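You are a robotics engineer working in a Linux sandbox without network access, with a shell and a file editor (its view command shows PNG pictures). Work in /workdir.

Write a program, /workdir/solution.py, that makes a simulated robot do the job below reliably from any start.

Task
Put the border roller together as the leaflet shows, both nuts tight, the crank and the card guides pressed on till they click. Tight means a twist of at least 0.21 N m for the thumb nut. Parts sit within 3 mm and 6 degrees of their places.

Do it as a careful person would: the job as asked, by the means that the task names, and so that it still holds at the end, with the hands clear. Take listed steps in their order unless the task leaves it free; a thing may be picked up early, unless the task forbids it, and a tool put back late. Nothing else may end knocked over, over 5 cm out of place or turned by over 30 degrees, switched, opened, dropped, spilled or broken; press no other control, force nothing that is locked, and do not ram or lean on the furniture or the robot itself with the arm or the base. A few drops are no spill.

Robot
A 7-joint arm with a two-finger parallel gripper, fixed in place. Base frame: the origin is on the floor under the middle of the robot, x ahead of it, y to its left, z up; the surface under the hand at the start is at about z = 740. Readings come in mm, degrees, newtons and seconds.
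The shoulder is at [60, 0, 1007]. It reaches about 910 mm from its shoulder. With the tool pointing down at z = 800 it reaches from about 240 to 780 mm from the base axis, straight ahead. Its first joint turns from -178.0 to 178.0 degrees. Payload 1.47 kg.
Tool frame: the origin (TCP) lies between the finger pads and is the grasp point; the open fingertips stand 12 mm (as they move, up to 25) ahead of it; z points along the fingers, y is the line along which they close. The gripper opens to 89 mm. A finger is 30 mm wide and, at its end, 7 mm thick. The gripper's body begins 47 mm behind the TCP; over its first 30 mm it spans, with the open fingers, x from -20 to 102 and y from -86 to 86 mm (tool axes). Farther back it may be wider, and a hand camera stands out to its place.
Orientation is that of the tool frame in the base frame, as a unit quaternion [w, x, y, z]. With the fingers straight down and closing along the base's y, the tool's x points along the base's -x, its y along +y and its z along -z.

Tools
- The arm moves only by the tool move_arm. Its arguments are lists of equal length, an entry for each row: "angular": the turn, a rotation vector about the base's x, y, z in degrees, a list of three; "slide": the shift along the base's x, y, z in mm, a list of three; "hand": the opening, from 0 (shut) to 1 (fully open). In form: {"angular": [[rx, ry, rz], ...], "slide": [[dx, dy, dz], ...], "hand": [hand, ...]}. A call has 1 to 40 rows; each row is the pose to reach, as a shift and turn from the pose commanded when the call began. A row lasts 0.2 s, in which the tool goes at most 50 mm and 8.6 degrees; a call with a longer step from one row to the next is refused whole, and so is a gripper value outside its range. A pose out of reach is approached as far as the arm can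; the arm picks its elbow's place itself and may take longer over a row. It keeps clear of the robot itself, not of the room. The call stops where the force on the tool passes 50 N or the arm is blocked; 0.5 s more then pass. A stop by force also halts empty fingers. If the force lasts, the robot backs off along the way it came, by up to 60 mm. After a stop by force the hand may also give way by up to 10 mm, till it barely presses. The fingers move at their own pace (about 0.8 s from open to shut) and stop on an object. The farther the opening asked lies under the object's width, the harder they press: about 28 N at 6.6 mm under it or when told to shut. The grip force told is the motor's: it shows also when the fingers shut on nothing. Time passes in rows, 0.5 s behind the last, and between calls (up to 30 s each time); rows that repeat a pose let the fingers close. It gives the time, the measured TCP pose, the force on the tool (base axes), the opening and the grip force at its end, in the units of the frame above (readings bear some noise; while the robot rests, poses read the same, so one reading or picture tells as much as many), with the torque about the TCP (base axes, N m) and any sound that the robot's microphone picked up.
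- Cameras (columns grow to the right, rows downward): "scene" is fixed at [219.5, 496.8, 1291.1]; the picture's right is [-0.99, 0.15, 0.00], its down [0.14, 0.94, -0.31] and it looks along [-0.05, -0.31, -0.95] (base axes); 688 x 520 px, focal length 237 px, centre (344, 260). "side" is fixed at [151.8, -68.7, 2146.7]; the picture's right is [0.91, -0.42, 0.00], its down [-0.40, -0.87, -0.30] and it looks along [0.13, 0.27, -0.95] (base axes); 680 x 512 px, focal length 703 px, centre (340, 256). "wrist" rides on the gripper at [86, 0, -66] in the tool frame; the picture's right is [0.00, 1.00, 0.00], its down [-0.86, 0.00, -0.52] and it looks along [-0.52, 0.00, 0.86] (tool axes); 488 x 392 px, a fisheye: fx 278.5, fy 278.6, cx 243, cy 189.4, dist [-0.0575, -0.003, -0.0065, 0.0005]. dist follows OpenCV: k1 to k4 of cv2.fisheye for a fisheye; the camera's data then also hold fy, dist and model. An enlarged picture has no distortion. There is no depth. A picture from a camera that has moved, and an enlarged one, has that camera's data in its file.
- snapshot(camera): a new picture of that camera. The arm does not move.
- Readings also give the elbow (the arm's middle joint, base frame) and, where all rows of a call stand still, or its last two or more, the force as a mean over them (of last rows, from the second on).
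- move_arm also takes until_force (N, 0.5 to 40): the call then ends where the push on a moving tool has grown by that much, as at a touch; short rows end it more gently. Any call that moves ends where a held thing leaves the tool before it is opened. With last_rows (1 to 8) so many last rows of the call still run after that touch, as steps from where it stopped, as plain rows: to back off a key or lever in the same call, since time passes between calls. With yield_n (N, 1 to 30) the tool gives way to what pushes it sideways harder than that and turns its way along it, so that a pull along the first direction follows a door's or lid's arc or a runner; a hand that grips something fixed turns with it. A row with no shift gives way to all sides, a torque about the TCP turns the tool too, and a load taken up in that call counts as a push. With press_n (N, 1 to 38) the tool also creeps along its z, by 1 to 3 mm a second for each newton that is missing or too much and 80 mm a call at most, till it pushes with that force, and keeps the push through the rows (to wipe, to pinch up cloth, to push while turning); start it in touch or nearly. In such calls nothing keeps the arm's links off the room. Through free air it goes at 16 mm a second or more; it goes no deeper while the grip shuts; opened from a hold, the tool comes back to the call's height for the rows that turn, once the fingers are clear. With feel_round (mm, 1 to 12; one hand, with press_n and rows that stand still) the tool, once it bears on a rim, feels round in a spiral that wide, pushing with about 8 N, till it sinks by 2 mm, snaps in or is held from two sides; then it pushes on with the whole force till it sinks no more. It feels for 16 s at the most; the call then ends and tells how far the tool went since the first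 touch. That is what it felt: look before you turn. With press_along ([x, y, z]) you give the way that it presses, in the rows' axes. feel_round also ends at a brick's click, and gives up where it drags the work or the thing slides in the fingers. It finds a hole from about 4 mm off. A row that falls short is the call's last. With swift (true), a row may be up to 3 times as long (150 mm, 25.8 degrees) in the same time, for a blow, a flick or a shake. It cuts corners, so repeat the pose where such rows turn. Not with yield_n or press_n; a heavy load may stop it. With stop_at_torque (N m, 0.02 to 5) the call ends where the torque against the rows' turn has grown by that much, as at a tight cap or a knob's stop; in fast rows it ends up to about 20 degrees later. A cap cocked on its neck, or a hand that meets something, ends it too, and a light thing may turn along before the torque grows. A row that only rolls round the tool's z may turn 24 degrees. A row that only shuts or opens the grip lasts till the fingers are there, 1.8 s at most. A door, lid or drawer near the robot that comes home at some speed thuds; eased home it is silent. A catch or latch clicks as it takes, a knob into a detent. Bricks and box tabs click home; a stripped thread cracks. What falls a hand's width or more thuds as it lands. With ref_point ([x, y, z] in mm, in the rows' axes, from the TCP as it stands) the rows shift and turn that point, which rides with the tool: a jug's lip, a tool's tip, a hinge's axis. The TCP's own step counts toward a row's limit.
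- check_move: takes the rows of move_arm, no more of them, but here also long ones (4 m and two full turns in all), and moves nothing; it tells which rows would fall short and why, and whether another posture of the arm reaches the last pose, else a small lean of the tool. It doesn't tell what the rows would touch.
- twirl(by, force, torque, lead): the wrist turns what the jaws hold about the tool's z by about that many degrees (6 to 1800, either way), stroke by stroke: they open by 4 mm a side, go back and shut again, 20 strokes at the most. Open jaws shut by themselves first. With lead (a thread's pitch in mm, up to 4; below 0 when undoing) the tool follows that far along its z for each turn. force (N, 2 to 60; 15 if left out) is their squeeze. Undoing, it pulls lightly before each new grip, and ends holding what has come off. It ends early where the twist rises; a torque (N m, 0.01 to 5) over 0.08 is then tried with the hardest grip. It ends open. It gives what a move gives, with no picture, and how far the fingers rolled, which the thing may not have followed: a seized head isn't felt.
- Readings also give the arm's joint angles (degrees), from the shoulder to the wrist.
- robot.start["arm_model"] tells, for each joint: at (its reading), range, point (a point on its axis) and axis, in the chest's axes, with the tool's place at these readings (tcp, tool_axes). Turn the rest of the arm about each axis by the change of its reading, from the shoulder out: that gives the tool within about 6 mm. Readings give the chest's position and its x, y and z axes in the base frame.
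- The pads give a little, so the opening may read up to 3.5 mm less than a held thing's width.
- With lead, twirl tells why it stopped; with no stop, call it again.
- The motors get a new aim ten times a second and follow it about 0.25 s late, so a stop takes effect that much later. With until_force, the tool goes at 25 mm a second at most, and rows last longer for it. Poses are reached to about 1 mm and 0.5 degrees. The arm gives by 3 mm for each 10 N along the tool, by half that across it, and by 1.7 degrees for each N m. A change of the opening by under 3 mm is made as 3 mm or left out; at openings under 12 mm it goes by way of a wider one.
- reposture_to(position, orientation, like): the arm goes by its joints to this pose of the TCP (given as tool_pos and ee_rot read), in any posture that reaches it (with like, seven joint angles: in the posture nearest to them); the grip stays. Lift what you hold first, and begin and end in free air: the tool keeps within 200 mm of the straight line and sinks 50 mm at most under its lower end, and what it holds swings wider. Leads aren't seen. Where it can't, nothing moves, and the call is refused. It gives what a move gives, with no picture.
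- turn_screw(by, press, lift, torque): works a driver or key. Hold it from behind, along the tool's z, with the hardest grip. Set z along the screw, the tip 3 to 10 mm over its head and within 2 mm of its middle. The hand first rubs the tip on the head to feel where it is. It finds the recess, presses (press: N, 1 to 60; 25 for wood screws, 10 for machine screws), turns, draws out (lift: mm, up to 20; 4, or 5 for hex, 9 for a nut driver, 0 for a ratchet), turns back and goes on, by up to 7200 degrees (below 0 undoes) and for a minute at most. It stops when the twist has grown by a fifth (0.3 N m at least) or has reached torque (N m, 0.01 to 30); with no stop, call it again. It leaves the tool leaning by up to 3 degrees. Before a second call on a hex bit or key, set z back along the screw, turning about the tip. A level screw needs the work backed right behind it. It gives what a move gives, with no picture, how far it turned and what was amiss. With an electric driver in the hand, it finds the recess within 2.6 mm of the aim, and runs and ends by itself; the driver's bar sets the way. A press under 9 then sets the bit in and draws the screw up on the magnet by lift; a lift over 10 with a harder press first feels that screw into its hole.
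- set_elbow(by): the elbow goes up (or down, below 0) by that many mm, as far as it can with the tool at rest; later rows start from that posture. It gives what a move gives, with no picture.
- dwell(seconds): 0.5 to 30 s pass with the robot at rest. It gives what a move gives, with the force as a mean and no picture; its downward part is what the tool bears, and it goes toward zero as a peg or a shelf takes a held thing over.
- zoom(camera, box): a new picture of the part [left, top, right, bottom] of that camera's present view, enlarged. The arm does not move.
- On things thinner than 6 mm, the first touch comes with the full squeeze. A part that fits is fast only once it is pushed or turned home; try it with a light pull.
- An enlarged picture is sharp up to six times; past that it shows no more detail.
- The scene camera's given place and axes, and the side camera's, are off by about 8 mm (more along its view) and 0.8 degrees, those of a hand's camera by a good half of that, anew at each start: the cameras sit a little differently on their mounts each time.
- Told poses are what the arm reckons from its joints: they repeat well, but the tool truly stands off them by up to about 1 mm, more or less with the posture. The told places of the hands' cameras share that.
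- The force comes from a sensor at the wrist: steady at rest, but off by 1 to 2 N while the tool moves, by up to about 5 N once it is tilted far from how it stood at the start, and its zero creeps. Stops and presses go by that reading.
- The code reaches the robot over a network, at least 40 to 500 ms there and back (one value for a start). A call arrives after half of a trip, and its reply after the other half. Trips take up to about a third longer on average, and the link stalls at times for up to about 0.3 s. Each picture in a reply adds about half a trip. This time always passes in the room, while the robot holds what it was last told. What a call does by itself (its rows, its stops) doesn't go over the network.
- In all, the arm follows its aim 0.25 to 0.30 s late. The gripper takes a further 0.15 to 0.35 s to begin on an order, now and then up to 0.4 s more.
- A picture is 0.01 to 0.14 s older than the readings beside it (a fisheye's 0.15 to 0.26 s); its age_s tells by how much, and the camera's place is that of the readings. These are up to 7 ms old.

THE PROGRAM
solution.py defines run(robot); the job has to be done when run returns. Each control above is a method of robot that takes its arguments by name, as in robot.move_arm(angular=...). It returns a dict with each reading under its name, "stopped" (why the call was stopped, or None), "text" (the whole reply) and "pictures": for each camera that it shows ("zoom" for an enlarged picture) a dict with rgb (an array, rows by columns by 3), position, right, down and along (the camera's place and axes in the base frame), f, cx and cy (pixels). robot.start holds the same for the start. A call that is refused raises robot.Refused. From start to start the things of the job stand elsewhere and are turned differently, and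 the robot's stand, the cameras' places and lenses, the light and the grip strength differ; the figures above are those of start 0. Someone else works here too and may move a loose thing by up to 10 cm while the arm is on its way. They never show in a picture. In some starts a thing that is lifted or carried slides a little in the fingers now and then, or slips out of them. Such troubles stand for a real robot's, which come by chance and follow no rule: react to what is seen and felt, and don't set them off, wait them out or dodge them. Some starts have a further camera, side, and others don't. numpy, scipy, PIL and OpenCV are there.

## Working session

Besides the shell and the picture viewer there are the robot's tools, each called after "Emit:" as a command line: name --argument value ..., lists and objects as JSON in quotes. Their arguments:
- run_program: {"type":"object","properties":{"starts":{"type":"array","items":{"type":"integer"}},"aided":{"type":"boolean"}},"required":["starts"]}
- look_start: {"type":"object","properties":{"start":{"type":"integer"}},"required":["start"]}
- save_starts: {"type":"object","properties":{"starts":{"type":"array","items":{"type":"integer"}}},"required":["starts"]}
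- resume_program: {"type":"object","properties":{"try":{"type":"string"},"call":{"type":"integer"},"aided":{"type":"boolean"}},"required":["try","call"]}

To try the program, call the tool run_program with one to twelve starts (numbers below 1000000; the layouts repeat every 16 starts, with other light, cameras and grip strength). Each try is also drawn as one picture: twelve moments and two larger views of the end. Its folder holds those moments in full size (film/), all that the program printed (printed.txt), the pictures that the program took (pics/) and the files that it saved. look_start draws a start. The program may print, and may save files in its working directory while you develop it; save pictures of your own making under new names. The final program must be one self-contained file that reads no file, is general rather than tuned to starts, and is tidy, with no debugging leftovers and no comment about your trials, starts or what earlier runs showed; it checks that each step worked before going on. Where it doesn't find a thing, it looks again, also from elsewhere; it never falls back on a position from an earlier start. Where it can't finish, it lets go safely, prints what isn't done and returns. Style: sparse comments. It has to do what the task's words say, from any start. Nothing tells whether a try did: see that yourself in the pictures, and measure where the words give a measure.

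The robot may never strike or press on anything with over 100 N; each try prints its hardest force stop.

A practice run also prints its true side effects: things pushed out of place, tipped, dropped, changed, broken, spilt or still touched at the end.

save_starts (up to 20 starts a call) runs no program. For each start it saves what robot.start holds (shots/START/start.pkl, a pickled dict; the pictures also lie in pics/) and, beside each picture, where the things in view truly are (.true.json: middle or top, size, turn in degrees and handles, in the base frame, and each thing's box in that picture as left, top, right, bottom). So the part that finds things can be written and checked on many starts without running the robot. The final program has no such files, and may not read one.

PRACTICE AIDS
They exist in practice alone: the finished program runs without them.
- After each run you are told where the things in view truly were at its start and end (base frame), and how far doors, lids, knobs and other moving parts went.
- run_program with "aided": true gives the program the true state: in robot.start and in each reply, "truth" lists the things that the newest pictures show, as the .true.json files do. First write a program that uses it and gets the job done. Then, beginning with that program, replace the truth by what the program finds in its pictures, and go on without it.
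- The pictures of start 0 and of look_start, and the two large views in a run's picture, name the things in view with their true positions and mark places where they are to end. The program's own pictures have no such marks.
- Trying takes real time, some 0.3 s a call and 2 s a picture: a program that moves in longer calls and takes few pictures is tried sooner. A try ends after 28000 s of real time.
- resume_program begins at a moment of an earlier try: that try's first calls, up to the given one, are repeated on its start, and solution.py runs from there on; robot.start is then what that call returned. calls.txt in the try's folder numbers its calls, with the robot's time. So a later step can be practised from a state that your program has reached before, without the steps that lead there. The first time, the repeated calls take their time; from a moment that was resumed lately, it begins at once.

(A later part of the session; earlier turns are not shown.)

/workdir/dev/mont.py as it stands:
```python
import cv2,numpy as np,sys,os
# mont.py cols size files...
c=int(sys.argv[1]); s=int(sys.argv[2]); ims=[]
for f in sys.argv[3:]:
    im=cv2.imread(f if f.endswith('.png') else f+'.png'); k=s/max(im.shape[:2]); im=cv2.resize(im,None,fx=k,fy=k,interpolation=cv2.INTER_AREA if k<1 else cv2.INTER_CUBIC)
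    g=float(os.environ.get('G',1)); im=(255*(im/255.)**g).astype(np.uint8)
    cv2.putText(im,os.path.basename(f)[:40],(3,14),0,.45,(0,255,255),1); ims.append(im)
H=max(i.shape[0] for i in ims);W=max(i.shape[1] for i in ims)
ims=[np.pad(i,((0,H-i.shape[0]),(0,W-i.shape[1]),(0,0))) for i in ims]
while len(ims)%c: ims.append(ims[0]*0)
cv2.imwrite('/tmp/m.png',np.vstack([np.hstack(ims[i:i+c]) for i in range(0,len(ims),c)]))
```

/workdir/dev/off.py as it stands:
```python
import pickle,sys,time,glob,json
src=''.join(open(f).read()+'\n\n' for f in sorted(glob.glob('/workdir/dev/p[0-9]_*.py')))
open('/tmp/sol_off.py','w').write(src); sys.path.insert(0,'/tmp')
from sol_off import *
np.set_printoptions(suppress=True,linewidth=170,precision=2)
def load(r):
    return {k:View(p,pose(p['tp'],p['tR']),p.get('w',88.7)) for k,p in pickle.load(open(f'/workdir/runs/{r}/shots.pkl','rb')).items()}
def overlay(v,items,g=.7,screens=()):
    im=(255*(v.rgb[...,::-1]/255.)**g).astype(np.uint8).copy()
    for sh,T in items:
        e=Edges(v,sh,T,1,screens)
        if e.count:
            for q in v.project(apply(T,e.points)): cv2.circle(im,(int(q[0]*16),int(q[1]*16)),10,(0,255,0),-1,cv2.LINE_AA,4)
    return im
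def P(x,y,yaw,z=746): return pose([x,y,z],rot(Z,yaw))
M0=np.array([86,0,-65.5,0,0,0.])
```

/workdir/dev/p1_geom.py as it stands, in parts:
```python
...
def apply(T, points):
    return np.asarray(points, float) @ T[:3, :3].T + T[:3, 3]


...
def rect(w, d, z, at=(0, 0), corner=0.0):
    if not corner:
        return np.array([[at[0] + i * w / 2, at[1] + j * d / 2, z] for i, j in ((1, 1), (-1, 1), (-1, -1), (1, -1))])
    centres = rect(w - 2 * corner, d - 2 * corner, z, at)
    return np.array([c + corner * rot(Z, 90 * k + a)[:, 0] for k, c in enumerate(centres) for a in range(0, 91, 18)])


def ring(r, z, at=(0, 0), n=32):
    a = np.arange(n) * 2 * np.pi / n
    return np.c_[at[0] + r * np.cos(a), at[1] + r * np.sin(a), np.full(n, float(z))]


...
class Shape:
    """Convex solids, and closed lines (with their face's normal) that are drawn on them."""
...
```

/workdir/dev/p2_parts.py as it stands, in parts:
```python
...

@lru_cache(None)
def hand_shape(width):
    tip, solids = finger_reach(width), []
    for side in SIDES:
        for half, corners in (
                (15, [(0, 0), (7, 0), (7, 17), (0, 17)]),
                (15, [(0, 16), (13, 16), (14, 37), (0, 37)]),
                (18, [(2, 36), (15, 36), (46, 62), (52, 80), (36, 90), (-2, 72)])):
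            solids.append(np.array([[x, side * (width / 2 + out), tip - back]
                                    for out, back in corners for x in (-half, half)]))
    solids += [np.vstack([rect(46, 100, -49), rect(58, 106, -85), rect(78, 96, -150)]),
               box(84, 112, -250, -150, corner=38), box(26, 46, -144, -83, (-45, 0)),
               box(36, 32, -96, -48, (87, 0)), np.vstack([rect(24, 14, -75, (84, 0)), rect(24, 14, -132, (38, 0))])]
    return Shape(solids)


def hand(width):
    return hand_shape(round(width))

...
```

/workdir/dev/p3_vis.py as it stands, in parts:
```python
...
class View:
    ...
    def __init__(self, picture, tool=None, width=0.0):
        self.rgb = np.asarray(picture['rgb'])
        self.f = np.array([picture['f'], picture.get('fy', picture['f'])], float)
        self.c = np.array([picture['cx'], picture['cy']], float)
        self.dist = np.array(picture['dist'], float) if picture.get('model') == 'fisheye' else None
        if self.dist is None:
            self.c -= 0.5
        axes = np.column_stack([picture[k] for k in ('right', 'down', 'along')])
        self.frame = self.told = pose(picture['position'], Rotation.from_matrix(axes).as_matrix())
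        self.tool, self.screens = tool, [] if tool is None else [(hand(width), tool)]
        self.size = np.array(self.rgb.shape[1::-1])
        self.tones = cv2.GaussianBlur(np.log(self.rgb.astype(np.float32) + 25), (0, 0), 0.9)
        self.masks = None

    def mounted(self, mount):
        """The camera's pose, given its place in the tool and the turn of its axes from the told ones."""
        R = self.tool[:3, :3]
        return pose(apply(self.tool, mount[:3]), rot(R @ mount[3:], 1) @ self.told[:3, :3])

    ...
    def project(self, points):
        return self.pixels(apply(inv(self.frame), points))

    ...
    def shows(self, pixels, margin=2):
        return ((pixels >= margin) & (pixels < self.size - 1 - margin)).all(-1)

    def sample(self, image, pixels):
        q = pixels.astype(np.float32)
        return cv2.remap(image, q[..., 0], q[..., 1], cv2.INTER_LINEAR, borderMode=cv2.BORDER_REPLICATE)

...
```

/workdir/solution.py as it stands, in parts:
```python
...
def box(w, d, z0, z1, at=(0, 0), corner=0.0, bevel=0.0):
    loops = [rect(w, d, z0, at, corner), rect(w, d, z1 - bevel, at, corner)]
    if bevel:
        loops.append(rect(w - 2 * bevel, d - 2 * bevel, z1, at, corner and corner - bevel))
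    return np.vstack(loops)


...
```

```bash
cd /workdir; python3 - <<'E'
import re
p='dev/p2_parts.py'; s=open(p).read()
s=s.replace('''@lru_cache(None)
def hand_shape(width):''','''@lru_cache(None)
def hand_shape(width, whole):''')
s=s.replace('''    solids += [np.vstack([rect(46, 100, -49), rect(58, 106, -85), rect(78, 96, -150)]),
               box(84, 112, -250, -150, corner=38), box(26, 46, -144, -83, (-45, 0)),
               box(36, 32, -96, -48, (87, 0)), np.vstack([rect(24, 14, -75, (84, 0)), rect(24, 14, -132, (38, 0))])]
    return Shape(solids)


def hand(width):
    return hand_shape(round(width))''','''    solids.append(np.vstack([rect(46, 100, -49), rect(58, 106, -85), rect(78, 96, -150)]))
    if whole:
        solids += [box(84, 112, -250, -150, corner=38), box(26, 46, -144, -83, (-45, 0)), box(36, 32, -96, -48, (87, 0)),
                   np.vstack([rect(24, 14, -75, (84, 0)), rect(24, 14, -132, (38, 0))])]
    return Shape(solids)


def hand(width, whole=True):
    """The gripper at an opening; if whole, with the wrist and the camera."""
    return hand_shape(round(width), whole)''')
open(p,'w').write(s)
p='dev/p3_vis.py'; s=open(p).read()
s=s.replace("[(hand(width), tool)]","[(hand(width, False), tool)]")
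open(p,'w').write(s)
E
python3 /tmp/a.py; cat dev/t_survey.py
```

```text
1 [0.88 0.76 0.72 0.78 0.81 0.87] [ 86.58   0.89 -62.2    0.24  -0.07  -0.22] base [ 0.27 -0.22 -0.5  -0.06  0.01 -0.24] 0.20 0.6s
    [[-0.2, 0.3, 0.0, 0.1], [0.2, -0.1, 0.1, 0.0], [0.4, 0.1, 0.1, 0.0], [-0.1, -0.0, 0.1, 0.0], [-0.2, -0.3, 0.2, -0.1], [-0.1, 0.2, 0.2, -0.0]]
2 [0.76 0.92 0.9  0.89 0.85 0.8 ] [ 81.66   7.37 -56.29   0.35  -0.18   0.87] base [ 1.07 -0.46 -0.8  -0.14  0.03 -0.9 ] 0.18 0.7s
    [[0.1, -0.0, -0.0, -0.0], [-0.0, -0.0, 0.2, -0.1], [-0.1, -0.1, -0.2, 0.2], [-0.3, -0.0, 0.1, -0.0], [0.0, 0.2, -0.1, -0.1], [-0.0, 0.1, 0.3, -0.0]]
4 [0.87 0.92 0.75 0.75 0.86 0.96] [ 86.16   3.87 -62.1    0.15  -0.26   0.43] base [ 0.17  1.27 -2.11  0.07  0.15 -0.68] 0.19 0.6s
    [[0.2, 0.7, 0.2, -0.0], [0.0, -0.2, 0.2, -0.0], [-0.1, -0.1, 0.3, 0.0], [0.3, 0.3, 0.5, 0.1], [-0.2, -0.1, -0.2, -0.0], [-0.1, -0.1, 0.1, 0.0]]
10 [0.93 0.96 0.76 0.87 0.59 0.95] [ 79.24  -0.32 -62.47   0.16  -0.18  -0.5 ] base [ 0.61  0.34 -0.71 -0.03 -0.05  0.43] 0.15 0.6s
    [[-0.1, -0.0, 0.0, 0.1], [0.4, 0.1, 0.0, -0.0], [-0.1, -0.0, 0.2, -0.0], [-0.3, 0.0, 0.2, -0.0], [-0.2, -0.1, 0.6, -0.0], [-0.1, 0.1, 0.2, -0.1]]
15 [0.77 0.8  0.74 0.78 0.85 0.86] [ 79.41   2.7  -55.96  -0.26   0.44  -0.42] base [-0.14  0.99 -0.74  0.07 -0.03  0.64] 0.17 0.7s
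    [[-0.1, -0.2, -0.2, 0.0], [-0.1, -0.0, 0.1, 0.0], [0.1, 0.0, 0.2, -0.1], [-0.2, -0.0, 0.3, -0.0], [-0.2, -0.0, 0.2, -0.1], [0.3, 0.2, 0.2, -0.0]]
import pickle,time
def run(robot):
    K=Kinematics(robot.start); st={'r':robot.start}; shots={}
    def rep(B):
        q,ok=K.solve([B]); q0=np.array(st['r']['joint angles']); n=int(np.ceil(max(abs(q[0,0]-q0[0])/45,np.abs(q[0]-q0).max()/120)))
        for i in range(1,n+1):
            qq=q0+(q[0]-q0)*i/n; P=B if i==n else K.forward(qq[None])[0][0]
            x,y,z,w=Rotation.from_matrix(P[:3,:3]).as_quat()
            st['r']=robot.reposture_to(position=P[:3,3].tolist(),orientation=[w,x,y,z],like=qq.tolist())
            if st['r']['stopped']: print(st['r']['stopped'])
    def look(pt,dist,yaw,elev):
        R=rot(Z,yaw)@rot(Y,elev-58.85)@DOWN
        return pose(np.array(pt)-R@np.array([-0.5173,0,0.8558])*dist-R@np.array([86,0,-66.]),R)
    def keep(name,r,cam):
        p=dict(r['pictures'][cam]); T=tool_pose(st['r']); p['tp']=T[:3,3];p['tR']=T[:3,:3]; p['w']=st['r']['width']; shots[name]=p
    b=[t for t in robot.start['truth'] if t['name']=='roller base'][0]; c=np.array(b['centre']); az=heading(c-K.shoulder)
    for i,a in enumerate((-56,-28,0,28,56)):
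        rep(look(np.r_[K.shoulder[:2],746]+rot(Z,az+a)@[480,0,0],400,az+a+180,100))
        keep(f's_{i}',robot.snapshot(camera='wrist'),'wrist')
        keep(f'z_{i}',robot.zoom(camera='wrist',box=[93,5,393,305]),'zoom')
    for i,(yaw,elev) in enumerate([(30,62),(100,50),(140,80),(215,85),(265,55),(330,70)]):
        B=look([c[0],c[1],785],280,az+yaw,elev)
        if not K.solve([B])[1][0]: print('no ik',i); continue
        rep(B); keep(f'c_{i}',robot.zoom(camera='wrist',box=[131,77,355,301]),'zoom')
    pickle.dump(shots,open('shots.pkl','wb')); pickle.dump(robot.start,open('start.pkl','wb'))
```

View /workdir/start0/pics/000_scene.png

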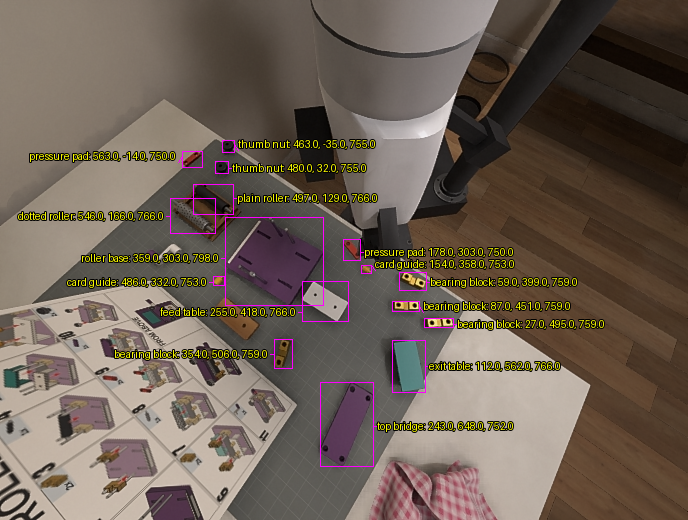

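```bash
cd /workdir; G=0.8 python3 dev/mont.py 4 488 /tmp/i1 /tmp/k1 /tmp/i2 /tmp/k2 /tmp/i4 /tmp/k4 /tmp/i10 /tmp/k10 /tmp/i15 /tmp/k15 && echo ok
```

```text
ok
```

View /tmp/m.png

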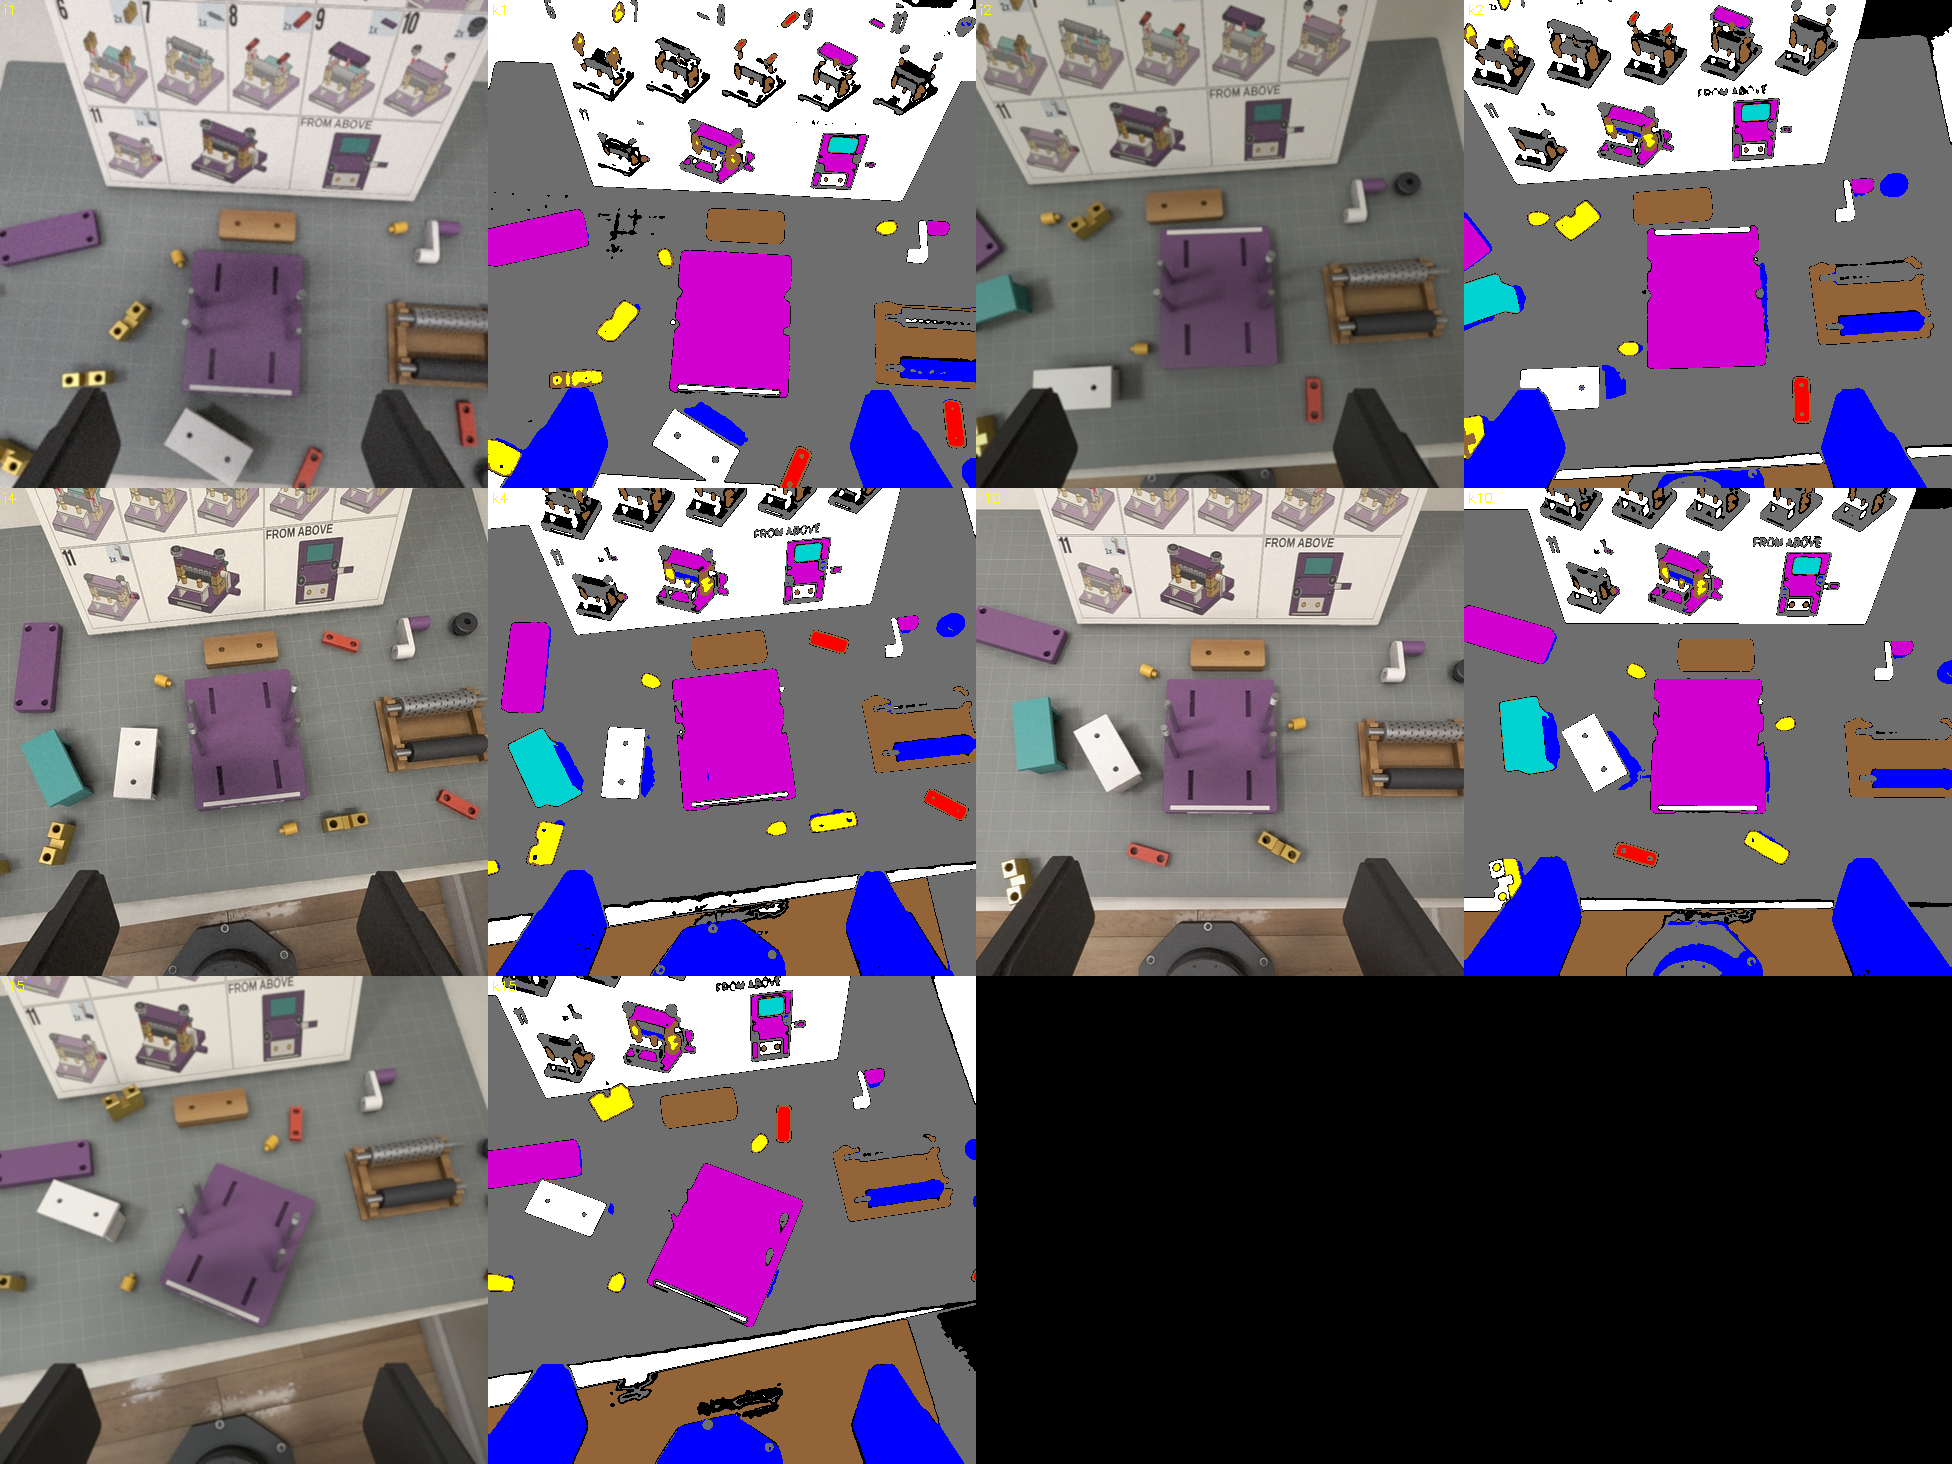

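```bash
cd /workdir; cat > /tmp/b.py <<'E'
import sys; sys.path.insert(0,'/workdir/dev')
from off import *
out=[]
for s in (1,2,4,10,15):
    V=load(f'008_start{s}'); m,T=pickle.load(open(f'runs/008_start{s}/cal.pkl','rb'))
    st=pickle.load(open(f'runs/008_start{s}/start.pkl','rb'))
    d=[t for t in st['truth'] if t['name']=='dotted roller']
    for k in ('z_1','z_2'):
        v=V[k]; v.frame=v.mounted(m)
        q=v.project(apply(T,ring(125,0,n=200))); grey=np.median(v.sample(v.rgb,q[v.shows(q)][None])[0],0) if v.shows(q).any() else None
        if not d: continue
        c=np.array(d[0]['centre']); g=np.mgrid[-100:100:.75,-100:100:.75]; P3=np.dstack([g[1]+c[0],g[0]+c[1],0*g[0]+c[2]+8])
        im=v.sample(v.rgb,v.project(P3)).astype(np.float32)
        L=np.log(im.mean(2)+10); L=cv2.GaussianBlur(L,(0,0),1)
        k5=cv2.getStructuringElement(cv2.MORPH_ELLIPSE,(11,11))
        bh=cv2.morphologyEx(L,cv2.MORPH_BLACKHAT,k5)
        r=cv2.GaussianBlur(bh,(0,0),5)
        out.append(np.hstack([im[...,::-1].astype(np.uint8),cv2.cvtColor(np.clip(r*1500,0,255).astype(np.uint8),cv2.COLOR_GRAY2BGR)]))
        print(s,k,r[133,133],np.median(r))
while len(out)%3: out.append(out[0]*0)
cv2.imwrite('/tmp/m.png',np.vstack([np.hstack(out[i:i+3]) for i in range(0,len(out),3)]))
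print(st['truth'][:3])
E
python3 /tmp/b.py
```

```text
1 z_1 0.020438517 0.015890475
1 z_2 0.019163935 0.015334855
2 z_1 0.016317666 0.011631763
2 z_2 0.023708453 0.009943888
4 z_1 0.043874674 0.015113086
4 z_2 0.068402894 0.016104028
10 z_1 0.036080193 0.01118655
10 z_2 0.04389197 0.017601067
15 z_1 0.019900562 0.0071205576
15 z_2 0.016221859 0.007269784
[{'name': 'roller base', 'centre': [513.0, 298.0, 798.0], 'size': [140.0, 176.0, 105.0], 'yaw': -80.0, 'tilt': 0, 'foot_top_z': [746.0, 851.0]}, {'name': 'bearing block', 'centre': [593.0, 540.0, 759.0], 'size': [16.0, 50.0, 27.0], 'yaw': -116.0, 'tilt': 0, 'foot_top_z': [746.0, 773.0]}, {'name': 'bearing block', 'centre': [307.0, 516.0, 759.0], 'size': [16.0, 50.0, 27.0], 'yaw': 31.0, 'tilt': 0, 'foot_top_z': [746.0, 773.0]}]
```

View /tmp/m.png

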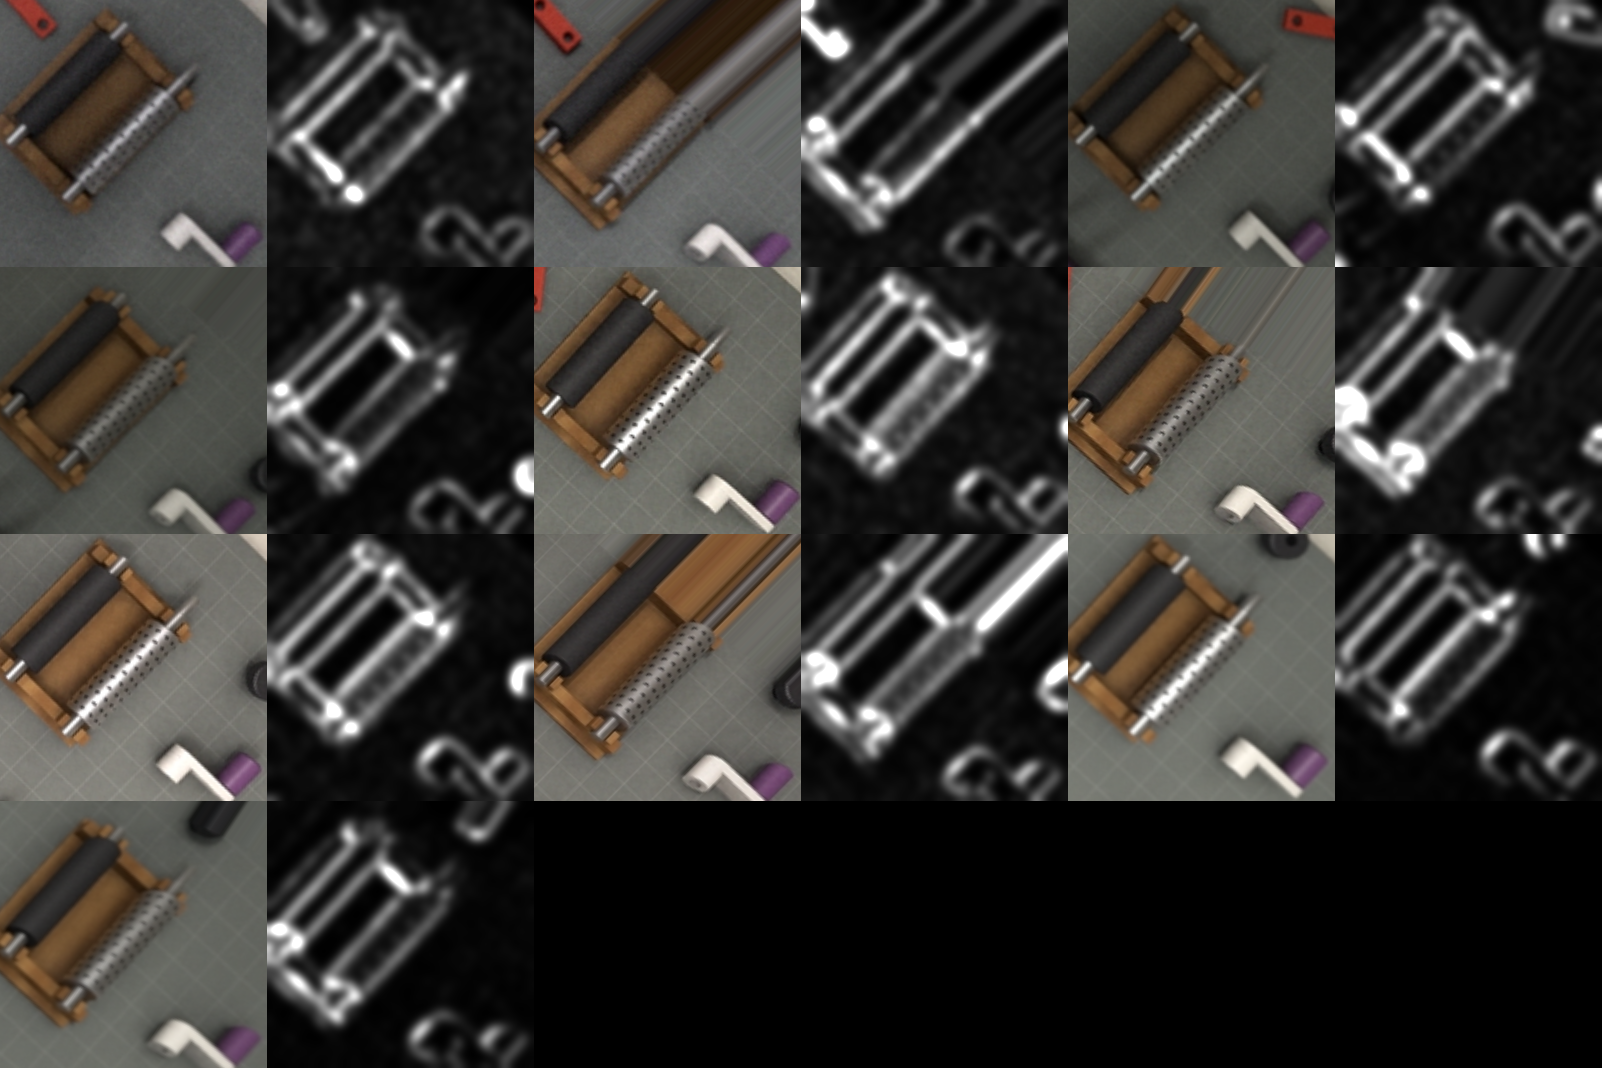

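```bash
cd /workdir; python3 - <<'E'
s=open('/tmp/b.py').read()
a=s.index("        L=np.log"); b=s.index("        out.append")
s=s[:a]+'''        L=np.log(im.mean(2)+25); L=cv2.GaussianBlur(L,(0,0),1.1/.75)
        gy,gx=np.gradient(L,.75); yy,xy=np.gradient(gy,.75); xx=np.gradient(gx,.75,axis=1)
        e=(xx+yy)/2-np.hypot((xx-yy)/2,xy)
        sat=cv2.cvtColor(cv2.GaussianBlur(im,(0,0),1.5),cv2.COLOR_RGB2HSV)[...,1]
        r=cv2.GaussianBlur((np.clip(e-0.002,0,0.006)*(sat<.25)).astype(np.float32),(0,0),4/.75)*200
'''+s[b:]
open('/tmp/b.py','w').write(s)
E
python3 /tmp/b.py | head -10
```

```text
1 z_1 0.1877767 0.030921455
1 z_2 0.14722683 0.014533632
2 z_1 0.16009748 0.01161553
2 z_2 0.15819001 0.009941431
4 z_1 0.13101119 0.029427977
4 z_2 0.16287117 0.019888695
10 z_1 0.13900417 0.017091617
10 z_2 0.1333998 0.009773512
15 z_1 0.13750528 0.0039714132
15 z_2 0.095660396 0.0034861958
```

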